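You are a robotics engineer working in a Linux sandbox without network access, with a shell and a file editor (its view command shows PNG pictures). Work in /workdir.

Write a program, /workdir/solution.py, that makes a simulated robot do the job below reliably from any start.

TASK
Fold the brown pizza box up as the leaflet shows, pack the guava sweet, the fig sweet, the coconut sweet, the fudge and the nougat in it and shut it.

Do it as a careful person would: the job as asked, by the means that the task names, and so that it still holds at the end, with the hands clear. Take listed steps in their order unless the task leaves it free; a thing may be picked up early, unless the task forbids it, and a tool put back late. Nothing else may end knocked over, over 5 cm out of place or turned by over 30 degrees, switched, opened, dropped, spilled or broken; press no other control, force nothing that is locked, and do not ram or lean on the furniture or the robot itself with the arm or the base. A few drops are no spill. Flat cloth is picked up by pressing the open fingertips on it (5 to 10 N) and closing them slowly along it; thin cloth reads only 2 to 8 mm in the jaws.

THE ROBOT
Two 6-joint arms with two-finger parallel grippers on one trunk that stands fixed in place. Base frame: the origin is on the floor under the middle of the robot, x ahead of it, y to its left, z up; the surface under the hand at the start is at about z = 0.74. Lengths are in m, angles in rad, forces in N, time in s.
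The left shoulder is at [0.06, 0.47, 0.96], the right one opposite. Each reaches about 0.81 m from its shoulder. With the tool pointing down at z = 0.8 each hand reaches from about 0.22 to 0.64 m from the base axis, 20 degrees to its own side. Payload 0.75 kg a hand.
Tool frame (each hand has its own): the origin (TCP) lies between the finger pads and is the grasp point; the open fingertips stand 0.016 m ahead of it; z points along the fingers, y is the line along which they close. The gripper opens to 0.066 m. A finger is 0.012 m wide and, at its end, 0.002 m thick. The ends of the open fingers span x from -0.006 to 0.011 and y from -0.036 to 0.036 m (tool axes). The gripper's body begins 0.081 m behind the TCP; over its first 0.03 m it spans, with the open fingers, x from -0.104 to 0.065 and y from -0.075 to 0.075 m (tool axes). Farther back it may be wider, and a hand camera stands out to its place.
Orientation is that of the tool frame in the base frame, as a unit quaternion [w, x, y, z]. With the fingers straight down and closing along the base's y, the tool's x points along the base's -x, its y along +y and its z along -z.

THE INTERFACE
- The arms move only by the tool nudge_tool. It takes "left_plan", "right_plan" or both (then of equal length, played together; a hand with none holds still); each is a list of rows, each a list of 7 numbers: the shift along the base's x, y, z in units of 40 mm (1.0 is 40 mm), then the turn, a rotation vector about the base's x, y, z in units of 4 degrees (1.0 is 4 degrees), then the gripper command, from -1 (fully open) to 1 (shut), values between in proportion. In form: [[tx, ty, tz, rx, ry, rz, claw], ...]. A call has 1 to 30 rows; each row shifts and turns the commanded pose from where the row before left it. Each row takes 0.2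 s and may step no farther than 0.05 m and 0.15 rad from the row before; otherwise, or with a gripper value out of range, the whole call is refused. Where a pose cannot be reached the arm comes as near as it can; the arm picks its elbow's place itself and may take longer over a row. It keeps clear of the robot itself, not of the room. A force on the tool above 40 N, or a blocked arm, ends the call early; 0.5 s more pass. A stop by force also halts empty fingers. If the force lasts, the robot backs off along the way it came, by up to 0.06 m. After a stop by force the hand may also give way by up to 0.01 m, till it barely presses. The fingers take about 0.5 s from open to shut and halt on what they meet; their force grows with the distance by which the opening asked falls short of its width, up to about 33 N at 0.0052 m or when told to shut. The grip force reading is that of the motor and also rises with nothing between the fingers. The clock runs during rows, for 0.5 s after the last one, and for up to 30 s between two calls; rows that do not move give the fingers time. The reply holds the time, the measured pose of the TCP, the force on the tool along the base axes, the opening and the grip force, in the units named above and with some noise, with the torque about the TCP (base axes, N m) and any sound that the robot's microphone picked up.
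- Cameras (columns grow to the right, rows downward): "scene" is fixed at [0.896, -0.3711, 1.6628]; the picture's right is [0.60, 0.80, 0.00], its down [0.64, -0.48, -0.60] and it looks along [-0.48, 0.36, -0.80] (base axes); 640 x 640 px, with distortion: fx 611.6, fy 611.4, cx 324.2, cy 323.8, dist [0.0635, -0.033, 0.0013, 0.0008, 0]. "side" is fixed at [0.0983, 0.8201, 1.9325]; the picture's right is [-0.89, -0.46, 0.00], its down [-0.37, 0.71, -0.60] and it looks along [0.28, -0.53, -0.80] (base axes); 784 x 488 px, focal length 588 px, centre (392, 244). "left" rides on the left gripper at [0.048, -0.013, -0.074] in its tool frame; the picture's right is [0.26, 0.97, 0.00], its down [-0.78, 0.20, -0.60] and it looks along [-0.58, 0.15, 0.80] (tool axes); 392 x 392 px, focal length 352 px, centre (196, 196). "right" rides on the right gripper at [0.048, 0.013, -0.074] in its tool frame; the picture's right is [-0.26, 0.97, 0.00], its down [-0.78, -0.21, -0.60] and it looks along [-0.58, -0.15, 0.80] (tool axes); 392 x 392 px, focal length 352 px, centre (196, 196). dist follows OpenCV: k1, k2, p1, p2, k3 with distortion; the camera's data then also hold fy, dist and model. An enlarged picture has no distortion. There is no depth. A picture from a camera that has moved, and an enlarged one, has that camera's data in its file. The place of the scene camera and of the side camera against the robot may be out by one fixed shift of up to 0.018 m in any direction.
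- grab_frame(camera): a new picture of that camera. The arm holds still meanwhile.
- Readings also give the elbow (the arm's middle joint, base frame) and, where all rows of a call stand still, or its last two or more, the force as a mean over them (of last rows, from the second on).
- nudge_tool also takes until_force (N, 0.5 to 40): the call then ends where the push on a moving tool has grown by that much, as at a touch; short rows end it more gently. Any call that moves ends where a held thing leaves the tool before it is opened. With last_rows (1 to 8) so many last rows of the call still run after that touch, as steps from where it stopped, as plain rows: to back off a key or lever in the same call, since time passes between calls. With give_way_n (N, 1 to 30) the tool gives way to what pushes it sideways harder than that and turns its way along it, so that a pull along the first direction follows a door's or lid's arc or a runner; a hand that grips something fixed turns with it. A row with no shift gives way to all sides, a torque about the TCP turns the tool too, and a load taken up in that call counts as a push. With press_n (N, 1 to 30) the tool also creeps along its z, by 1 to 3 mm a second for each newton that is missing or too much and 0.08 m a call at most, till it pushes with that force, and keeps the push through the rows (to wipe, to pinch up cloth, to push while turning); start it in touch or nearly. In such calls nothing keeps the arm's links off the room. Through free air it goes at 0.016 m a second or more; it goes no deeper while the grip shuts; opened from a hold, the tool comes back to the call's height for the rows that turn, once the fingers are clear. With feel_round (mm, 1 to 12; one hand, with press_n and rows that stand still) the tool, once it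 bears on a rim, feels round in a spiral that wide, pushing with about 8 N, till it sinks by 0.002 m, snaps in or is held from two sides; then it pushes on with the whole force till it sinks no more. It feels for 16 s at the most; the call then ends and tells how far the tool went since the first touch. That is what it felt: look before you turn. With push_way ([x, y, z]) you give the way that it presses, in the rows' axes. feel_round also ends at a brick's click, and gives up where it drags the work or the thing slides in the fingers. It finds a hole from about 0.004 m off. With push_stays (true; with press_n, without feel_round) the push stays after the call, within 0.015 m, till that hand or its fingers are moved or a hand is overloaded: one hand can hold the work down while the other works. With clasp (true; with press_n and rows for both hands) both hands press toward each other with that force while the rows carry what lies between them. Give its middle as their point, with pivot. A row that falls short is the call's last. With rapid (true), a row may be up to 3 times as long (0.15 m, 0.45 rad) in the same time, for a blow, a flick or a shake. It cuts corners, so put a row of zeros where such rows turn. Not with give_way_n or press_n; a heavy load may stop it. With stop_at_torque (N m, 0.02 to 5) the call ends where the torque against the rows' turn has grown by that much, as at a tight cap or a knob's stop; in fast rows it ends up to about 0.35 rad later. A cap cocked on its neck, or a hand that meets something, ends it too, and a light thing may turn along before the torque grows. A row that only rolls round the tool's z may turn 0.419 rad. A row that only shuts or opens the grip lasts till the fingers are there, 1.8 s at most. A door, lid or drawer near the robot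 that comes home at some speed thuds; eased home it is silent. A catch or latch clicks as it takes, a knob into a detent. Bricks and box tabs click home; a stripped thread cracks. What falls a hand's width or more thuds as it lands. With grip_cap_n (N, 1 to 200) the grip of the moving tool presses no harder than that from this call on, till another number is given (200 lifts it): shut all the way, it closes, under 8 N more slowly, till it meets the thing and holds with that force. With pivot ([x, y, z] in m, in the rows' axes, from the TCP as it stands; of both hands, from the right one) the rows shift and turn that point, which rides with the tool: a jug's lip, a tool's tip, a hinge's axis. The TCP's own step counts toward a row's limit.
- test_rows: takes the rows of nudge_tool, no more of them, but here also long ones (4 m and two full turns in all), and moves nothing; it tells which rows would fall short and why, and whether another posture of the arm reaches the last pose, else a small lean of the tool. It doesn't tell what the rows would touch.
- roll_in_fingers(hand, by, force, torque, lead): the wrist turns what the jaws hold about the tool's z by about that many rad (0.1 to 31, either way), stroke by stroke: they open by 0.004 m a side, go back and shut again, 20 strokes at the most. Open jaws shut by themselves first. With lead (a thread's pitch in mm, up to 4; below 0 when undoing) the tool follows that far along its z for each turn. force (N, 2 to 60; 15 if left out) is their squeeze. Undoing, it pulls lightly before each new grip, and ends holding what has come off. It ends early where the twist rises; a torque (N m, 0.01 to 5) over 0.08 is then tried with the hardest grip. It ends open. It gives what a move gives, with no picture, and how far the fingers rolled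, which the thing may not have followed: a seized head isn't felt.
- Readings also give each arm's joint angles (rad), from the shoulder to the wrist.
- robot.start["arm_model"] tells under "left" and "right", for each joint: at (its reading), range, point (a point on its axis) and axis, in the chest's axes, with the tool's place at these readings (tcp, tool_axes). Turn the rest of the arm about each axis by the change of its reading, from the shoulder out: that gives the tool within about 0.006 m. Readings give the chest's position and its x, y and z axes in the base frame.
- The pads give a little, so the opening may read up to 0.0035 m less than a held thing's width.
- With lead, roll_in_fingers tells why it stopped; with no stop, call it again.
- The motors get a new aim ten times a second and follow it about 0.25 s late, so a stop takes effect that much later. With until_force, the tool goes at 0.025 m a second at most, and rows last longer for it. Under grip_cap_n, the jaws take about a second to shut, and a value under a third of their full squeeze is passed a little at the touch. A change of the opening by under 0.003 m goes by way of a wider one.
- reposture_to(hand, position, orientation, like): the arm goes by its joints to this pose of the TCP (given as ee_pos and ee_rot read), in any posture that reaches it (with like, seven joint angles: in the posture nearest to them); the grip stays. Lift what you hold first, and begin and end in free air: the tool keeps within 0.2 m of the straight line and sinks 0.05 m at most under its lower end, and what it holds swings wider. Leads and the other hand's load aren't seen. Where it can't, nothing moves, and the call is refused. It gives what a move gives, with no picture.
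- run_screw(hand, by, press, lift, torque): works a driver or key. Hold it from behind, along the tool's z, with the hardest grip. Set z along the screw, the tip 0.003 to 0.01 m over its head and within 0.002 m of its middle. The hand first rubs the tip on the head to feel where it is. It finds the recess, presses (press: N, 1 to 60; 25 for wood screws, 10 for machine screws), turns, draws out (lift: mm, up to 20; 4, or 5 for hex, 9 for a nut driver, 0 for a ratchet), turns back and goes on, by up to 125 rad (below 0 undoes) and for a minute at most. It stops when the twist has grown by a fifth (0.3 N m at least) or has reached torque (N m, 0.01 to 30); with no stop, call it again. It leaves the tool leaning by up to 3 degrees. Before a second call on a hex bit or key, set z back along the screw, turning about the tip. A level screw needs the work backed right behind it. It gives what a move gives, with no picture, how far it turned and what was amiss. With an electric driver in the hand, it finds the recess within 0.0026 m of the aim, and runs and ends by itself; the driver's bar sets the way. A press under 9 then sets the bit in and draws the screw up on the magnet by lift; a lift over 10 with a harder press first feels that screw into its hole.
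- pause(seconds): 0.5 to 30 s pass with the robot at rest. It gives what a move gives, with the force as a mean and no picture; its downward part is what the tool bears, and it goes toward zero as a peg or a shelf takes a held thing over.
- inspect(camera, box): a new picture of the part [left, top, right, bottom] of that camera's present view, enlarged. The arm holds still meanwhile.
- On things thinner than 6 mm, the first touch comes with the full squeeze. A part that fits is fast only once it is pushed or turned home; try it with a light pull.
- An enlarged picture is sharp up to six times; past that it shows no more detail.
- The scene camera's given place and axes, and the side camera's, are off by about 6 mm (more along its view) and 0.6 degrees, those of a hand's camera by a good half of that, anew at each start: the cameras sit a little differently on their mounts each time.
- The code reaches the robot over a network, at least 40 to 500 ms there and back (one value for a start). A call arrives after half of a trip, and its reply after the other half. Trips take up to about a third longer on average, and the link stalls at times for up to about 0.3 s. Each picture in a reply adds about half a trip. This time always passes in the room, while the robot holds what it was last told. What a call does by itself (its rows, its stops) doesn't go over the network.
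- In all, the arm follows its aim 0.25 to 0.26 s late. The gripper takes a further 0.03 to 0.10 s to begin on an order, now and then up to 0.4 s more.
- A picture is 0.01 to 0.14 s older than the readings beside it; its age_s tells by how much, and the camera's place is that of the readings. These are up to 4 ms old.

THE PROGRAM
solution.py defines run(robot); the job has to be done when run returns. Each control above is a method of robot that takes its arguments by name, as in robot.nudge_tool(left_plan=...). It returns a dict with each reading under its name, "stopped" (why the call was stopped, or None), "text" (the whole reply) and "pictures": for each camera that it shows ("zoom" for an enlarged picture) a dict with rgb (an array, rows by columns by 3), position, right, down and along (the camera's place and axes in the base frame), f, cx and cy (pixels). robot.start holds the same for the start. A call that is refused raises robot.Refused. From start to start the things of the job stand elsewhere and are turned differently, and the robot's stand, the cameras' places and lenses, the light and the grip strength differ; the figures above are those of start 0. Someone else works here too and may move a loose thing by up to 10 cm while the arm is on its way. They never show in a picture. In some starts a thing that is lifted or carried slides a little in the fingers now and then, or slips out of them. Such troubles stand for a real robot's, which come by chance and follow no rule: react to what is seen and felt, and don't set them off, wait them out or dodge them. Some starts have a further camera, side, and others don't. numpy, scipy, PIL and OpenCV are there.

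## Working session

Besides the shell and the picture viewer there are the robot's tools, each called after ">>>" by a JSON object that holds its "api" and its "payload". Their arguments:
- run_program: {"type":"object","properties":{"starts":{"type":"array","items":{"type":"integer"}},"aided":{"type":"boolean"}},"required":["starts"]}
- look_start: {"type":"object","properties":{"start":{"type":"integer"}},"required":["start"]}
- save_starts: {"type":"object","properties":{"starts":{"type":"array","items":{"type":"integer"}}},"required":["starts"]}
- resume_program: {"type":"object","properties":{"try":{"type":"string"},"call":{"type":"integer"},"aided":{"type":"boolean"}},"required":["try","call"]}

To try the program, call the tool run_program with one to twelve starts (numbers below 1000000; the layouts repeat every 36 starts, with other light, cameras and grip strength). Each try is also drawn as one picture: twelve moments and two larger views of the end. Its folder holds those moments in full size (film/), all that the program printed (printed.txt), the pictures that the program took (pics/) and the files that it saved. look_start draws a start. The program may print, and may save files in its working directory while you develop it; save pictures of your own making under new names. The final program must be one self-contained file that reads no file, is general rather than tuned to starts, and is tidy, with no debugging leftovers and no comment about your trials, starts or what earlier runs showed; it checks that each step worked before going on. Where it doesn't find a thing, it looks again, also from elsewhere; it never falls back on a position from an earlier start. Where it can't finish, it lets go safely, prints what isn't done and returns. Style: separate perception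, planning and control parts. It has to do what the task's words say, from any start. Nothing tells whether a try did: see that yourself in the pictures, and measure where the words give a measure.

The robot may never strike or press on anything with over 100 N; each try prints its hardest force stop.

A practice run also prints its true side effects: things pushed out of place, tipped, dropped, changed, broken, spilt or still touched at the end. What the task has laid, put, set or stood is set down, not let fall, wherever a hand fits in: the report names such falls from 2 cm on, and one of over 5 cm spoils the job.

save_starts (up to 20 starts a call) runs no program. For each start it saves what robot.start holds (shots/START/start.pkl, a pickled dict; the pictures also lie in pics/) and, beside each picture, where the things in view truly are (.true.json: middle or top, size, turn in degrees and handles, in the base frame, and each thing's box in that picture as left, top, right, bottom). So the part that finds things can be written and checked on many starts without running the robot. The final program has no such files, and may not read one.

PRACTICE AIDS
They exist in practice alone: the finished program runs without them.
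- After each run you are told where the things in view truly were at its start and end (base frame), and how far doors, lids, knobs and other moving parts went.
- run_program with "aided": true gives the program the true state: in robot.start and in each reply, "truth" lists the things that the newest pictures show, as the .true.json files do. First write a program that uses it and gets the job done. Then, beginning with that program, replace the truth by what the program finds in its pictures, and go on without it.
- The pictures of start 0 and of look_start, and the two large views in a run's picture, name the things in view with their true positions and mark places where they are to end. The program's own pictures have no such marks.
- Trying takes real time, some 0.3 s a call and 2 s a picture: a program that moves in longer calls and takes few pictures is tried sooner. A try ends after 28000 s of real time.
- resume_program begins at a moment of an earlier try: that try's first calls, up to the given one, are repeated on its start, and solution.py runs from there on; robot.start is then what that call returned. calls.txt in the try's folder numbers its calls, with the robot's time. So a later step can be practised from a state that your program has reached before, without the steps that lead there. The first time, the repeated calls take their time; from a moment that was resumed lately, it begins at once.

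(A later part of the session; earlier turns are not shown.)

```bash
cd /workdir; cat src/a_base.py src/b_box.py
```

```text
import re
from collections import namedtuple
from functools import partial

import numpy as np
import cv2
from scipy import ndimage, optimize
from scipy.spatial.transform import Rotation

MM = 0.001
DEG = np.pi / 180
UP = np.array([0.0, 0.0, 1.0])


def unit(v):
    v = np.asarray(v, float)
    return v / np.linalg.norm(v)


def turn(w):
    """Rotation matrix of a rotation vector."""
    return cv2.Rodrigues(np.asarray(w, float).reshape(3))[0]


def turn_of(R):
    """Rotation vector of a rotation matrix."""
    return Rotation.from_matrix(R).as_rotvec()


def cross(a, b):
    return np.array([a[1] * b[2] - a[2] * b[1], a[2] * b[0] - a[0] * b[2], a[0] * b[1] - a[1] * b[0]])


def tool_frame(z, y):
    """Tool axes with the fingers along z, closing as nearly along y as they can."""
    z = unit(z)
    y = unit(np.asarray(y, float) - z * (z @ np.asarray(y, float)))
    return np.stack([cross(y, z), y, z], 1)


def from_quat(q):
    return Rotation.from_quat([q[1], q[2], q[3], q[0]]).as_matrix()


def to_quat(R):
    x, y, z, w = Rotation.from_matrix(R).as_quat()
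    return [float(w), float(x), float(y), float(z)]


JOINTS = [0, 1, 3, 4, 5, 6]


class Kinematics:
    """The six moving joints of one arm."""

    def __init__(self, model, chest):
        self.at = np.array(model['at'], float)[JOINTS]
        self.limits = np.array(model['range'], float)[JOINTS]
        self.points = np.array(model['point'], float)[JOINTS] + chest
        axes = np.array(model['axis'], float)[JOINTS]
        self.axes = axes / np.linalg.norm(axes, axis=1)[:, None]
        self.tcp = np.array(model['tcp'], float) + chest
        self.tool = Rotation.from_matrix(np.array(model['tool_axes'], float).T).as_matrix()

    def chain(self, q):
        """TCP, tool axes, and a point and the direction of each joint axis."""
        R, t = np.eye(3), np.zeros(3)
        points, axes = np.empty((6, 3)), np.empty((6, 3))
        for i in range(6):
            points[i], axes[i] = R @ self.points[i] + t, R @ self.axes[i]
            R = R @ turn(self.axes[i] * (q[i] - self.at[i]))
            t = points[i] - R @ self.points[i]
        return R @ self.tcp + t, R @ self.tool, points, axes

    def pose(self, q):
        return self.chain(q)[:2]

    def solve(self, p, R, q):
        """Joint angles near q for a pose, and by how much they miss it."""
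        q = np.array(q, float)
        for _ in range(40):
            p0, R0, points, axes = self.chain(q)
            error = np.r_[p - p0, 0.2 * turn_of(R @ R0.T)]
            if error @ error < 1e-11:
                break
            J = np.r_[np.cross(axes, p0 - points).T, 0.2 * axes.T]
            step = np.linalg.solve(J.T @ J + 2e-6 * np.eye(6), J.T @ error)
            q += step * min(1.0, 0.4 / np.abs(step).max())
            q = np.clip(q, self.limits[:, 0], self.limits[:, 1])
        return q, float(np.linalg.norm(error))

    def reach(self, p, R):
        """The joint angles for a pose with the elbow up and the wrist not flipped, and by how much they miss it."""
        wrist = p - R[:, 2] * 0.2 - self.points[0]
        q = self.at * [0, 1, 1, 0, 1, 0] + [np.arctan2(wrist[1], wrist[0]) * self.axes[0, 2], 0, 0, 0, 0, 0]
        _, level, _, axes = self.chain(q)
        across = R[:, 1] - axes[5] * (R[:, 1] @ axes[5])
        q[5] = np.arctan2(cross(level[:, 1], across) @ axes[5], level[:, 1] @ across)
        q, miss = self.solve(p, R, q)
        if q[4] < 0:
            q[3:] = q[3] - np.pi * np.sign(q[3]), -q[4], q[5] - np.pi * np.sign(q[5])
        return q, miss

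    def weight_torques(self, q):
        """Torques of the arm's own weight about its joints, roughly."""
        p, R, points, axes = self.chain(q)
        masses = ((1, 0.8, (points[1] + points[2]) / 2), (2, 1.0, (points[2] + points[4]) / 2),
                  (5, 1.0, 0.45 * points[4] + 0.55 * p))
        return np.array([sum(-9.8 * m * cross(c - points[j], UP) @ axes[j] for last, m, c in masses if last >= j)
                         for j in range(6)])


# ---------------------------------------------------------------- the box

CARD = 3 * MM
SIDES = {'left': -1, 'right': 1}


def mirrored(half):
    return half + [(-x, y) for x, y in reversed(half)]


def cut_blank():
    """The panels of the flat blank in mm: parent, a point of the crease, the way out from it, outline.

    The origin is the middle of the floor, y points to the lid."""
    panels = {
        'floor': (None, (0, 0), (0, 0), mirrored([(91.5, -96.5), (91.5, 96.5)])),
        'front wall': ('floor', (0, -96.5), (0, -1), mirrored([(91.5, -96.5), (93, -98), (93, -144.5)])),
        'wall top': ('front wall', (0, -144.5), (0, -1), mirrored([(89.5, -144.5), (89.1, -151.5)])),
        'inner wall': ('wall top', (0, -151.5), (0, -1), mirrored(
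            [(89.1, -151.5), (86.5, -196.5), (69, -196.5), (67, -199.5), (34, -199.5), (32, -196.5)])),
        'back wall': ('floor', (0, 96.5), (0, 1), mirrored([(91.5, 96.5), (91.5, 144.5)])),
        'lid': ('back wall', (0, 144.5), (0, 1), mirrored([(87.5, 144.5), (87.5, 327.5)])),
        'lid flap': ('lid', (0, 327.5), (0, 1), mirrored([(81, 327.5), (70, 367)])),
    }
    for name, s in SIDES.items():
        def on_side(outline):
            return [(s * x, y) for x, y in outline]
        wall = name + ' side'
        panels[wall] = ('floor', (s * 91.5, 0), (s, 0), on_side([(91.5, -93), (139.5, -93), (139.5, 93), (91.5, 93)]))
        panels[name + ' front ear'] = (wall, (s * 116, -93), (0, -1), on_side(
            [(94.6, -93), (94.6, -152.3), (127.7, -152.3), (137.8, -132), (137.8, -93)]))
        panels[name + ' back ear'] = (wall, (s * 116, 93), (0, 1), on_side(
            [(94.6, 93), (94.6, 147.5), (127.5, 147.5), (137.7, 128.5), (137.7, 93)]))
        panels[name + ' lid wing'] = ('lid', (s * 87.5, 240), (s, 0), on_side(
            [(87.5, 149.2), (96, 150.7), (103.8, 156.3), (111.7, 165.3), (119.5, 177.3), (127.2, 193.5), (127.2, 303.8),
             (87.5, 320)]))
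    return panels


PANELS = cut_blank()
NAMES = list(PANELS)
SLOTS = [[(s * 32.3, -91.6), (s * 68.5, -91.6), (s * 68.5, -87.4), (s * 32.3, -87.4)] for s in (-1, 1)]


class Sheet:
    """Which panel lies where on the flat blank, and points along the panels' cut edges and creases."""

    CORNER, CELL = np.array([-0.16, -0.22]), 0.4 * MM

    def __init__(self):
        self.map = np.full((1520, 800), 255, np.uint8)
        shapes = [(i, PANELS[name][3], i) for i, name in enumerate(NAMES)] + [(0, slot, 255) for slot in SLOTS]
        for _, outline, label in shapes:
            cells = (np.array(outline) * MM - self.CORNER) / self.CELL
            cv2.fillPoly(self.map, [np.round(cells * 16).astype(np.int32)], label, shift=4)
        rows = []
        for i, outline, _ in shapes:
            corners = np.array(outline) * MM
            for a, b in zip(corners, np.roll(corners, -1, 0)):
                count = int(np.linalg.norm(b - a) / 0.004)
                along = unit(b - a)
                for point in a + np.outer((np.arange(count) + 0.5) / max(count, 1), b - a):
                    for out in (np.array([along[1], -along[0]]), np.array([-along[1], along[0]])):
                        beyond = self.panel_at(point + out * MM)
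                        if self.panel_at(point - out * MM) == i and beyond != i:
                            rows.append([i, i if beyond == 255 else beyond, *point, 0, *out, 0])
        rows = np.array(rows)
        self.owner, self.neighbour = rows[:, :2].T.astype(int)
        self.points, self.outward = rows[:, 2:5], rows[:, 5:8]

    def panel_at(self, xy):
        cell = np.clip(np.nan_to_num((xy - self.CORNER) / self.CELL + 0.5), 0, (799, 1519)).astype(int)
        return self.map[cell[..., 1], cell[..., 0]]


SHEET = Sheet()


class Box:
    """Where the box lies and how far each crease is bent."""

    def __init__(self, x, y, z, yaw):
        self.values = dict(x=x, y=y, z=z, yaw=yaw, **dict.fromkeys(NAMES[1:], 0.0))

    def __getitem__(self, name):
        return self.values[name]

    def changed(self, values):
        other = Box(0, 0, 0, 0)
        other.values = {**self.values, **values}
        return other

    def way(self, x, y, z):
        """A direction in the box's axes as one in the base frame."""
        return turn(UP * self['yaw']) @ np.array([x, y, z], float)

    def point(self, x, y, z):
        """A place in the box's axes (mm, z above the table) as one in the base frame."""
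        return np.array([self['x'], self['y'], self['z']]) + self.way(x, y, z) * MM

    def local(self, p):
        return (p - self.point(0, 0, 0)) @ turn(UP * self['yaw']) / MM

    def frames(self):
        """For each panel the turn and shift that take its place on the flat blank to the base frame."""
        frames = {'floor': (turn(UP * self['yaw']), self.point(0, 0, 0) + UP * CARD / 2)}
        for name in NAMES[1:]:
            parent, crease, out, _ = PANELS[name]
            R, t = frames[parent]
            bend = turn(np.array([out[1], -out[0], 0]) * self[name])
            crease = np.array([*crease, 0]) * MM
            frames[name] = (R @ bend, t + R @ (crease - bend @ crease))
        return np.array([f[0] for f in frames.values()]), np.array([f[1] for f in frames.values()])

    def place(self, owner, points):
        R, t = self.frames()
        return np.einsum('nij,nj->ni', R[owner], points) + t[owner]

    def sheets(self):
        """The corners of each panel in the base frame."""
        return [np.pad(np.array(PANELS[name][3]) * MM, ((0, 0), (0, 1))) @ R.T + t for name, R, t in zip(NAMES, *self.frames())]

    def distances(self, points):
        """How far these points lie from the card, for those that face a panel."""
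        R, t = self.frames()
        local = (points - t[:, None]) @ R
        facing = SHEET.panel_at(local[..., :2]) == np.arange(len(NAMES))[:, None]
        return np.where(facing, np.abs(local[..., 2]) - CARD / 2, np.inf).min(0)

    def hits(self, eye, targets):
        """For each panel and target: where the ray from the eye meets the panel (1 is at the target), or inf."""
        R, t = self.frames()
        start = np.einsum('pij,pi->pj', R, eye - t)
        ways = (targets - eye) @ R
        reach = -start[:, 2:] / np.where(np.abs(ways[..., 2]) < 1e-9, 1e-9, ways[..., 2])
        met = SHEET.panel_at(start[:, None, :2] + reach[..., None] * ways[..., :2]) == np.arange(len(NAMES))[:, None]
        return np.where(met & (reach > 0), reach, np.inf)
```

```bash
cd /workdir; cat src/c_vision.py
```

```text
# ---------------------------------------------------------------- perception

TABLE = 0.74
TABLE_TINT = np.array([-0.16, -0.23, 4.8])
OPEN = 0.066
FINGER = np.array([(7.9, 0.6, 16.2), (-1.7, 0.6, 16.2), (-16.3, 0.6, -53), (23.8, 25.9, -53), (7.9, 1.5, 16.2)]) * MM


def solid(mask):
    """A mask without its specks and thin lines."""
    return cv2.morphologyEx(mask.astype(np.uint8), cv2.MORPH_OPEN, np.ones((7, 7))) > 0


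class Picture:
    """A picture without distortion, the colours that matter in it, and the camera's place."""

    def __init__(self, data):
        rgb, self.f = np.ascontiguousarray(data['rgb']), float(data['f'])
        self.centre = np.array([data['cx'], data['cy']]) - 0.5
        if 'dist' in data:
            lens, plain = (np.array([[self.f, 0, self.centre[0]], [0, fy, self.centre[1]], [0, 0, 1]])
                           for fy in (data.get('fy', self.f), self.f))
            rgb = cv2.undistort(rgb, lens, np.array(data['dist'], float), None, plain)
        self.size = np.array(rgb.shape[1::-1])
        self.position = np.array(data['position'], float)
        self.axes = Rotation.from_matrix(np.stack([data['right'], data['down'], data['along']], 1)).as_matrix()
        self.rgb = cv2.GaussianBlur(rgb.astype(np.float32), (0, 0), 0.8) + 4
        smooth = cv2.GaussianBlur(self.rgb, (0, 0), 1.2)
        redness, blueness = np.log(smooth[..., 0] / smooth[..., 1]), np.log(smooth[..., 2] / smooth[..., 1])
        self.table = (redness < -0.04) & (blueness < -0.09)
        tint = np.dstack([redness, blueness, np.log(smooth.mean(2))])
        self.tint = tint - (np.median(tint[self.table], 0) if self.table.mean() > 0.02 else TABLE_TINT)
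        floor = solid((self.tint @ [1, 0.8, 0] > 0.395) & (self.tint[..., 0] < 0.6) & (np.abs(self.tint[..., 1] - 0.05) < 0.1))
        self.bare = self.table | floor
        self.card = ((redness > np.where(smooth[..., 0] < 85, 0.11, 0.03)) & (redness < 0.5) & (blueness < -0.09)
                     & (blueness > -0.6) & ~floor)
        self.card_light = np.log(np.maximum(self.rgb @ [2, -1, 0], 20)) - 0.7 * cv2.GaussianBlur(floor * 1.0, (0, 0), 1)
        self.hidden = cv2.dilate(solid(~self.bare & ~self.card).astype(np.uint8), np.ones((7, 7))) > 0
        self.fingers = np.zeros(self.hidden.shape, bool)

    def pixels(self, points):
        seen = (points - self.position) @ self.axes
        return self.centre + self.f * seen[..., :2] / np.maximum(seen[..., 2:], 1e-3)

    def inside(self, uv, margin=2):
        return ((uv >= margin) & (uv <= self.size - 1 - margin)).all(-1)

    def at(self, image, uv):
        uv = np.clip(uv, -1, 2000).astype(np.float32).reshape(-1, uv.shape[-2], 2)
        return cv2.remap(image.astype(np.float32), uv[..., 0], uv[..., 1], cv2.INTER_LINEAR,
                         borderMode=cv2.BORDER_REPLICATE)

    def outline(self, corners):
        return cv2.convexHull(np.clip(self.pixels(corners), -3000, 3000).astype(np.float32))[:, 0]

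    def covered(self, bodies, margin):
        """The pixels in which these convex bodies show, with a margin."""
        mask = np.zeros(self.hidden.shape, np.uint8)
        for corners in bodies:
            cv2.fillConvexPoly(mask, np.round(self.outline(corners)).astype(np.int32), 1)
        return cv2.dilate(mask, np.ones((2 * margin + 1,) * 2)) > 0


def normals_in(picture, points, along, outward):
    """The pixels of points on edges, and the edges' outward normals in the picture."""
    uv = picture.pixels(points)
    tangent = picture.pixels(points + along * MM) - uv
    normal = tangent[:, ::-1] * [1, -1] / (np.linalg.norm(tangent, axis=1)[:, None] + 1e-9)
    return uv, normal * np.sign(((picture.pixels(points + outward * MM) - uv) * normal).sum(1))[:, None]


def falls_across(picture, image, uv, normal, reach):
    """By how much the image falls along each normal, pixel by pixel from -reach to reach."""
    steps = np.arange(-reach - 1.0, reach + 2)
    profile = picture.at(image, uv[:, None] + normal[:, None] * steps[:, None])
    return profile[:, :-2] - profile[:, 2:]


def strongest(falls):
    """Offset and strength of the best edge in each row, near ones preferred."""
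    reach = falls.shape[1] // 2
    offsets, rows = np.arange(-reach, reach + 1), np.arange(len(falls))
    best = np.clip((falls * (1 - 0.5 * (offsets / reach) ** 2)).argmax(1), 1, 2 * reach - 1)
    before, peak, after = falls[rows, best - 1], falls[rows, best], falls[rows, best + 1]
    fine = np.clip(0.5 * (before - after) / np.minimum(before - 2 * peak + after, -1e-6), -0.5, 0.5)
    return offsets[best] + fine, np.where((peak >= before) & (peak >= after), peak, 0)


class Edges:
    """The cut edges and the outer folds of a box that a picture should show, and where it does show them."""

    def __init__(self, picture, box, reach, panels=None):
        self.picture = picture
        R, t = box.frames()
        cut, faces = SHEET.neighbour == SHEET.owner, R[:, :, 2]
        keep = cut | ((faces[SHEET.owner] * faces[SHEET.neighbour]).sum(1) < 0.8)
        if panels is not None:
            keep &= np.isin(SHEET.owner, [NAMES.index(name) for name in panels])
        owner, points, cut = SHEET.owner[keep], SHEET.points[keep].copy(), cut[keep]
        face, outward = faces[owner], np.einsum('nij,nj->ni', R[owner], SHEET.outward[keep])
        to_eye = picture.position - box.place(owner, points)
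        distance = np.linalg.norm(to_eye, axis=1)
        facing = (face * to_eye).sum(1) / distance
        points[:, 2] = np.sign(facing) * CARD / 2
        places = box.place(owner, points)
        uv, normal = normals_in(picture, places, np.cross(face, outward), outward)
        hits = box.hits(picture.position, places + outward * MM)
        hits[owner, np.arange(len(owner))] = np.inf
        nearest = hits.min(0)
        seen = (np.where(cut, nearest > 1 - 0.001 / distance, np.isinf(nearest) & (facing < 0)) & (np.abs(facing) > 0.12)
                & picture.inside(uv, 3) & (picture.at(picture.hidden, uv)[0] < 0.5))
        either = (np.isfinite(nearest) & ((outward * to_eye).sum(1) < 0.1 * distance))[seen]
        self.owner, self.points, self.normal, uv = owner[seen], points[seen], normal[seen], uv[seen]
        self.spacing = np.minimum(picture.f * 0.004 / distance[seen] / 6, 1)
        self.offset = self.strength = np.zeros(0)
        if seen.any():
            falls = falls_across(picture, picture.card_light, uv, self.normal, reach)
            self.offset, self.strength = strongest(np.where(either[:, None], 1.5 * np.abs(falls), falls))
        self.uv = uv + self.normal * self.offset[:, None]
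        self.found = self.strength > 0.08
        if seen.any():
            self.found &= (picture.at(picture.hidden, self.uv)[0] < 0.5) & picture.inside(self.uv)
            self.found &= picture.at(picture.card, self.uv - 3 * self.normal)[0] > 0.4

    def misses(self, box):
        """How far, in pixels, the box's edges lie from those found."""
        misses = ((self.picture.pixels(box.place(self.owner, self.points)) - self.uv) * self.normal).sum(1)
        return misses[self.found]


class Fingers:
    """The outlines of a hand's own fingers in its picture; they tell how the camera sits on the hand."""

    def __init__(self, view, reach):
        lines = []
        for s in (-1, 1):
            y = s * (view.opening / MM / 2 + 0.6)
            for a, b, out, part in (((7.9, y, 16.2), (-1.7, y, 16.2), (0, 0, 1), np.linspace(0.2, 0.8, 5)),
                                    ((-1.7, y, 16.2), (-9.1, y, -18.8), (-1, 0, 0), np.linspace(0.05, 1, 8)),
                                    ((7.9, y + s * 0.9, 16.2), (12.5, y + s * 8.1, -3.8), (1, 0, 0.3), np.linspace(0.1, 1, 7))):
                a, b = np.array(a) * MM, np.array(b) * MM
                lines += [[a + (b - a) * u, unit(b - a), out] for u in part]
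        self.view = view
        self.points, along, outward = np.array(lines).transpose(1, 0, 2)
        p, R = view.tool
        uv, self.normal = normals_in(view, p + self.points @ R.T, along @ R.T, outward @ R.T)
        light, colour = view.rgb.max(2), view.rgb.max(2) - view.rgb.min(2)
        dark = -np.clip(np.maximum(light - 54, 0) / 50 + np.maximum(colour / 20 - 0.25, 0), 0, 1.2)
        offset, strength = strongest(falls_across(view, dark, uv, self.normal, reach))
        self.uv, self.found = uv + self.normal * offset[:, None], (strength > 0.25) & view.inside(uv)

    def misses(self):
        p, R = self.view.tool
        return ((self.view.pixels(p + self.points @ R.T) - self.uv) * self.normal).sum(1)[self.found]


class Calibration:
    """How an arm and its camera truly sit: joint zeros, give under the arm's weight, the camera's mount."""

    SPREAD = np.r_[[0.02, 0.03, 0.03, 0.04, 0.05, 0.05], [0.003, 0.003], [0.003] * 3, [0.004] * 3]

    def __init__(self, kinematics):
        self.kinematics, self.values = kinematics, np.zeros(14)

    def joint_errors(self, q):
        errors = self.values[:6].copy()
        errors[1:3] += self.values[6:8] * self.kinematics.weight_torques(q)[1:3]
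        return errors


class HandView(Picture):
    """A picture of a hand's camera, placed by the arm's calibration."""

    def __init__(self, data, calibration, q, opening):
        super().__init__(data)
        self.calibration, self.q, self.opening = calibration, q.copy(), opening
        p, R = calibration.kinematics.pose(q)
        self.mount = (self.position - p) @ R, R.T @ self.axes
        self.place()
        p, R = self.tool
        self.fingers = self.covered([p + (FINGER + [0, opening / 2, 0]) * [1, s, 1] @ R.T for s in (-1, 1)], 4)
        self.hidden |= self.fingers

    def place(self):
        values = self.calibration.values
        self.tool = p, R = self.calibration.kinematics.pose(self.q + self.calibration.joint_errors(self.q))
        self.position, self.axes = p + R @ (self.mount[0] + values[8:11]), R @ turn(values[11:]) @ self.mount[1]


def robust_fit(misses, x, prior, spread, scale, rounds=3):
    """Gauss-Newton with outliers weighed down and a Gaussian prior."""
    x = np.array(x, float)
    for _ in range(rounds):
        r = misses(x)
        J = np.stack([(misses(x + 1e-5 * e) - r) / 1e-5 for e in np.eye(len(x))], 1)
        weights = 1 / (1 + (r / scale) ** 2) ** 2 / (3 * scale) ** 2
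        normal = J.T @ (J * weights[:, None]) + np.diag(1 / spread ** 2)
        x -= np.linalg.solve(normal, J.T @ (weights * r) + (x - prior) / spread ** 2)
    return x


def calibrate(views, box, reaches):
    """Fits the arms' calibrations and the flat blank's place to hand pictures of it."""
    arms = list({id(view.calibration): view.calibration for view in views}.values())
    names = ['x', 'y', 'z', 'yaw']

    def apply(x):
        for i, arm in enumerate(arms):
            if (arm.values != x[4 + 14 * i:18 + 14 * i]).any():
                arm.values = x[4 + 14 * i:18 + 14 * i].copy()
                for view in views:
                    if view.calibration is arm:
                        view.place()
        return box.changed(dict(zip(names, x)))

    def misses(x):
        blank = apply(x)
        return np.concatenate([e.misses(blank) for e in edges] + [f.misses() for f in fingers])

    x = np.r_[[box[n] for n in names], np.concatenate([arm.values for arm in arms])]
    prior = np.r_[x[:2], TABLE, x[3], np.zeros(14 * len(arms))]
    spread = np.r_[0.03, 0.03, 0.001, 0.1, np.tile(Calibration.SPREAD, len(arms))]
    for reach in reaches:
        edges = [Edges(view, apply(x), reach) for view in views]
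        fingers = [Fingers(view, min(reach, 25)) for view in views]
        x = robust_fit(misses, x, prior, spread, reach / 2.5, 2)
    return apply(x)


def agreement(views, box, panels=None, reach=3):
    """How many of the box's edge points the pictures bear out, and how many they should show."""
    edges = [Edges(view, box, reach, panels) for view in views]
    return (sum(e.spacing[e.found & (np.abs(e.offset) < reach - 0.6)].sum() for e in edges),
            sum(e.spacing.sum() for e in edges))


def with_children(*names):
    return [panel for name in names for panel in [name] + with_children(*(n for n in NAMES if PANELS[n][0] == name))]


def support(views, box, panels=None):
    """How well the pictures bear out these panels' edges; those that should show and do not count against it."""
    edges = [Edges(view, box, 4, panels) for view in views]
    lines = sum((e.spacing * (np.minimum(e.strength / 0.25, 1) * e.found * (1 - (e.offset / 5) ** 2) - 0.25)).sum() for e in edges)
    return lines + sum((view.covered(box.sheets(), 0) & ~view.hidden).ravel() @ (view.card * 1.0 - view.bare).ravel() for view in views) / 100


def track(views, box, spreads, reaches, panels=None):
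    """Fits the named values of the box to the pictures."""
    names = list(spreads)
    x = prior = np.array([box[n] for n in names])
    for reach in reaches:
        edges = [Edges(view, box.changed(dict(zip(names, x))), reach, panels) for view in views]
        x = robust_fit(lambda x: np.concatenate([e.misses(box.changed(dict(zip(names, x)))) for e in edges]),
                       x, prior, np.array(list(spreads.values())), reach / 2.5, 2)
    return box.changed(dict(zip(names, x)))


class Plan:
    """The table seen from above, as a grid."""

    CORNER, CELL, SHAPE = np.array([0.0, -0.8]), 0.004, (230, 400)

    def __init__(self):
        cells = np.stack(np.meshgrid(*map(np.arange, self.SHAPE), indexing='ij'), -1)
        self.xy = self.CORNER + cells * self.CELL
        self.within_reach = (self.xy[..., 0] > 0.17) & (np.hypot(self.xy[..., 0] - 0.06, np.abs(self.xy[..., 1]) - 0.4) < 0.8)

    def of(self, picture, image, z=TABLE):
        """An image of a picture laid on the table, and which cells the picture shows."""
        points = np.concatenate([self.xy, np.full((*self.SHAPE, 1), z)], -1)
        uv = picture.pixels(points)
        seen = picture.inside(uv) & ((points - picture.position) @ picture.axes[:, 2] > 0.05)
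        return picture.at(image, uv) * seen, seen


PLAN = Plan()


def find_box(pictures, box, turns):
    """The rough place of a box that is folded like this one and turned from it by one of these angles."""
    evidence = [PLAN.of(picture, (picture.card & ~picture.hidden) * 1.0 - picture.bare)[0] for picture in pictures]
    middle, reach = box.point(0, 85, 0), np.arange(-45, 46) * 2 * PLAN.CELL
    around = middle + np.stack(np.meshgrid(reach, reach, [0], indexing='ij'), -1).reshape(-1, 3)
    margin, best = cv2.getStructuringElement(cv2.MORPH_ELLIPSE, (21, 21)), (-np.inf, None)
    for yaw in box['yaw'] + turns:
        corner = middle - turn(UP * yaw) @ [0, 0.085, 0]
        turned, scores = box.changed(dict(x=corner[0], y=corner[1], yaw=yaw)), 0
        for picture, image in zip(pictures, evidence):
            inside = np.isfinite(turned.hits(picture.position, around).min(0)).reshape(91, 91).astype(np.float32)
            inside = cv2.resize(inside, (181, 181))
            scores += cv2.filter2D(image, -1, 2 * inside - cv2.dilate(inside, margin), borderType=cv2.BORDER_CONSTANT)
        cell = np.unravel_index(scores.argmax(), PLAN.SHAPE)
        if scores[cell] > best[0]:
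            x, y = corner[:2] + PLAN.xy[cell] - middle[:2]
            best = scores[cell], turned.changed(dict(x=x, y=y))
    return best[1]


def share(views, box, panels=None):
    found, expected = agreement(views, box, panels)
    return found / (expected + 10)


def locate(views, box, panels, wide):
    """The box where the pictures show these panels; a wide search also finds it if it has been pushed away."""
    def fitted(start):
        return track(views, start, dict(x=0.01, y=0.01, yaw=0.06), (30, 20, 12, 7, 4, 3), panels)

    best = fitted(box)
    if wide:
        starts = [box.changed({name: box[name] + s * step}) for name, step in (('x', 0.012), ('y', 0.012), ('y', 0.03), ('yaw', 0.07))
                  for s in (-1, 1)]
        starts.append(find_box(views, box, np.arange(-45, 46, 3) * DEG))
        best = max([best] + [fitted(start) for start in starts], key=lambda each: agreement(views, each, panels)[0])
    return best


def measure(views, box, choices, wide=False):
    """The box as the pictures show it. Each of the choices lists the ways in which some creases may now stand."""
    loose = with_children(*(name for ways in choices for name in ways[0]))
    box = locate(views, box, [name for name in NAMES if name not in loose], wide)
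    for index, ways in enumerate(choices):
        own = with_children(*ways[0])
        later = with_children(*(name for each in choices[index + 1:] for name in each[0]))
        states = sorted([box] + [box.changed(way) for way in ways], key=lambda state: -support(views, state, own))
        panels = [name for name in NAMES if name in own or name not in later]
        spreads = dict(x=0.003, y=0.003, yaw=0.02, **dict.fromkeys(ways[0], 2 * DEG))
        box = max((track(views, state, spreads, (8, 4), panels) for state in states[:1 if index else 8]),
                  key=lambda state: support(views, state, panels))
    free = {name: 2 * DEG for ways in choices for name in ways[0]}
    return track(views, box, dict(x=0.003, y=0.003, yaw=0.02, **free), (6, 4, 3))


def angles_of(name, low, high, step=3):
    return [{name: degrees * DEG} for degrees in np.arange(low, high + 1, step)]


# size in mm; the ranges of redness, blueness and brightness against the table's
SWEETS = {'guava sweet': ((58, 38, 26), (0.58, 9), (-0.1, 0.3), (-9, 9)),
          'fig sweet': ((50, 40, 28), (0.22, 9), (0.33, 9), (-9, 9)),
          'coconut sweet': ((54, 36, 22), (-9, 0.05), (0.25, 9), (-9, 9)),
          'fudge': ((56, 36, 24), (0.15, 9), (-9, -0.35), (-9, 9)),
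          'nougat': ((60, 32, 24), (0.13, 0.38), (-0.18, 0.12), (-9, -0.15))}
CUBE = np.array([(x, y, z) for x in (-0.5, 0.5) for y in (-0.5, 0.5) for z in (0, 1)])


class Sweet:
    """A sweet as it lies: the middle of its foot, its turn, and its length, width and height."""

    def __init__(self, name, foot, yaw, size):
        self.name, self.foot, self.yaw, self.size = name, np.array(foot, float), yaw, np.array(size, float)
        self.axes = turn(UP * yaw)

    def moved(self, foot, yaw):
        return Sweet(self.name, foot, yaw, self.size)

    def corners(self):
        return self.foot + CUBE * self.size @ self.axes.T

    def distances(self, points):
        """How far these points lie outside it; inside they count below zero."""
        beyond = np.abs((points - self.foot - UP * self.size[2] / 2) @ self.axes) - self.size / 2
        return np.linalg.norm(np.maximum(beyond, 0), axis=-1) + np.minimum(beyond.max(-1), 0)


def lettered(picture):
    """The pixels where light letters stand close together on a dark ground."""
    light, size = picture.tint[..., 2].astype(np.float32), int(picture.f * 0.0035 / (picture.position[2] - TABLE)) * 2 + 3
    disc = cv2.getStructuringElement(cv2.MORPH_ELLIPSE, (size, size))
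    dark = cv2.morphologyEx(light, cv2.MORPH_OPEN, disc)
    letters = (light - dark > 0.3) & (dark < -0.35) & (np.abs(picture.tint[..., 0] - 0.25) < 0.12) & (np.abs(picture.tint[..., 1] + 0.04) < 0.14)
    return cv2.morphologyEx(cv2.morphologyEx(letters.astype(np.uint8), cv2.MORPH_CLOSE, disc, iterations=2), cv2.MORPH_OPEN, disc) > 0


class SweetImage:
    """Which pixels of a picture speak for one of the sweets, and which against it."""

    def __init__(self, picture, name, box):
        def coloured(name):
            low, high = np.array(SWEETS[name][1:]).T
            return ((picture.tint > low) & (picture.tint < high)).all(2)

        self.picture, on_box = picture, picture.covered(box.sheets(), 3)
        self.own = (np.where(on_box, lettered(picture), coloured(name)) if name == 'nougat' else coloured(name)) & ~picture.fingers
        own = cv2.morphologyEx(self.own.astype(np.uint8), cv2.MORPH_CLOSE, np.ones((7, 7))) > 0
        others = np.any([coloured(other) for other in SWEETS if other not in (name, 'nougat')], 0)
        ground = (np.abs(picture.tint[..., :2]) < 0.1).all(2) | (on_box & picture.card)
        weights = np.select([picture.fingers, own, ground, others], [0, 1, -1, -0.2], 0.4)
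        self.sums = [np.cumsum(image, 1, dtype=np.float32) - image / 2 for image in (weights, own * 1.0, ~picture.fingers * 1.0)]

    def within(self, sweet, count=1):
        """Sums over a sweet's outline (of the weights, of its colour, of what is in sight), and the outline's area."""
        corners = self.picture.outline(sweet.corners())
        sides = np.roll(corners, -1, 0) - corners
        uv = corners[:, None] + sides[:, None] * np.linspace(0.025, 0.975, 20)[:, None]
        rise = sides[:, 1:] / 20 * (np.abs(uv[..., 1] - self.picture.size[1] / 2) < self.picture.size[1] / 2)
        return [(self.picture.at(image, uv) * rise).sum() for image in self.sums[:count]], cv2.contourArea(corners) + 1


def fit_sweet(images, start):
    """The sweet where it best fills what the pictures show of it, and how well it does, from -1 to 1."""
    def at(x):
        return start.moved(start.foot + [x[0] * MM, x[1] * MM, 0], x[2] * 2 * DEG)

    def cost(x):
        return -sum(image.within(at(x))[0][0] for image in images)

    def search(x):
        return optimize.minimize(cost, x, method='Nelder-Mead', options=dict(
            initial_simplex=np.r_[[x], x + 6 * np.eye(3)], xatol=0.1, fatol=np.inf))

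    turns = sorted((np.array([0, 0, half]) for half in np.arange(0, 90, 15.0)), key=cost)
    sweet = at(search(min((search(x) for x in turns[:3]), key=lambda result: result.fun).x).x)
    sums, areas = zip(*(image.within(sweet, 3) for image in images))
    filled, coloured, shown = np.sum(sums, 0)
    wider = Sweet(sweet.name, sweet.foot, sweet.yaw, sweet.size + [0.012, 0.012, 0.005])
    around, _, shown_around = np.sum([image.within(wider, 3)[0] for image in images], 0) - [filled, coloured, shown]
    if max(each[2] / area for each, area in zip(sums, areas)) < 0.6 or coloured < 0.2 * shown:
        return sweet, -1.0
    return sweet, (filled / shown - around / max(shown_around, 1)) / 2


def find_sweet(pictures, name, box, near=None):
    """A sweet as these pictures show it, or None. With `near`, only the table within 0.16 m of that place is searched."""
    images, total, count = [SweetImage(picture, name, box) for picture in pictures], 0, 0.5
    for image in images:
        own, seen = PLAN.of(image.picture, image.own, TABLE + 0.018)
        total, count = total + own, count + seen * (PLAN.of(image.picture, image.picture.fingers, TABLE + 0.018)[0] < 0.5)
    evidence = cv2.blur(total / count, (8, 8)) - cv2.blur(total / count, (25, 25))
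    evidence *= PLAN.within_reach if near is None else np.linalg.norm(PLAN.xy - near[:2], axis=2) < 0.16
    size, fits = np.array(SWEETS[name][0]) * MM, []
    for _ in range(3):
        cell = np.unravel_index(evidence.argmax(), PLAN.SHAPE)
        if evidence[cell] < 0.05:
            break
        foot = np.r_[PLAN.xy[cell], TABLE]
        foot[2] += CARD * (SHEET.panel_at(box.local(foot)[:2] * MM) == 0)
        showing = [image for image in images if image.picture.inside(image.picture.pixels(foot), -20)]
        for order, doubt in (((0, 1, 2), 0), ((0, 2, 1), 0.06), ((1, 2, 0), 0.08)):
            sweet, quality = fit_sweet(showing, Sweet(name, foot, 0, size[list(order)]))
            fits.append((quality - doubt, sweet))
            if quality > 0.85:
                return sweet
        evidence *= np.linalg.norm(PLAN.xy - foot[:2], axis=2) > 0.05
    quality, sweet = max(fits, key=lambda fit: fit[0], default=(-1, None))
    return sweet if quality > 0.45 else None


class Ground:
    """Where the table is free, and how far each place is from the things that stand on it beyond the box."""

    def __init__(self, pictures, box, sweets):
        free = np.any([PLAN.of(picture, picture.table & ~picture.fingers)[0] > 0.9 for picture in pictures], 0)
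        places = np.dstack([PLAN.xy, np.full(PLAN.SHAPE, TABLE)])
        known = (SHEET.panel_at(box.local(places)[..., :2] * MM) != 255) | np.any([s.distances(places) < 0.004 for s in sweets], 0)
        taken = cv2.morphologyEx((~free & ~known).astype(np.uint8), cv2.MORPH_OPEN, cv2.getStructuringElement(cv2.MORPH_ELLIPSE, (13, 13)))
        beyond = (taken > 0) & (PLAN.xy[..., 0] > 0.47) & (np.abs(PLAN.xy[..., 1]) < 0.5)
        self.room, self.headroom = ((ndimage.distance_transform_edt(~mask) - ndimage.distance_transform_edt(mask)) * PLAN.CELL
                                    for mask in (taken > 0, beyond))

    @staticmethod
    def at(image, points):
        return ndimage.map_coordinates(image, np.moveaxis((points[..., :2] - PLAN.CORNER) / PLAN.CELL, -1, 0), order=1, mode='nearest')
```

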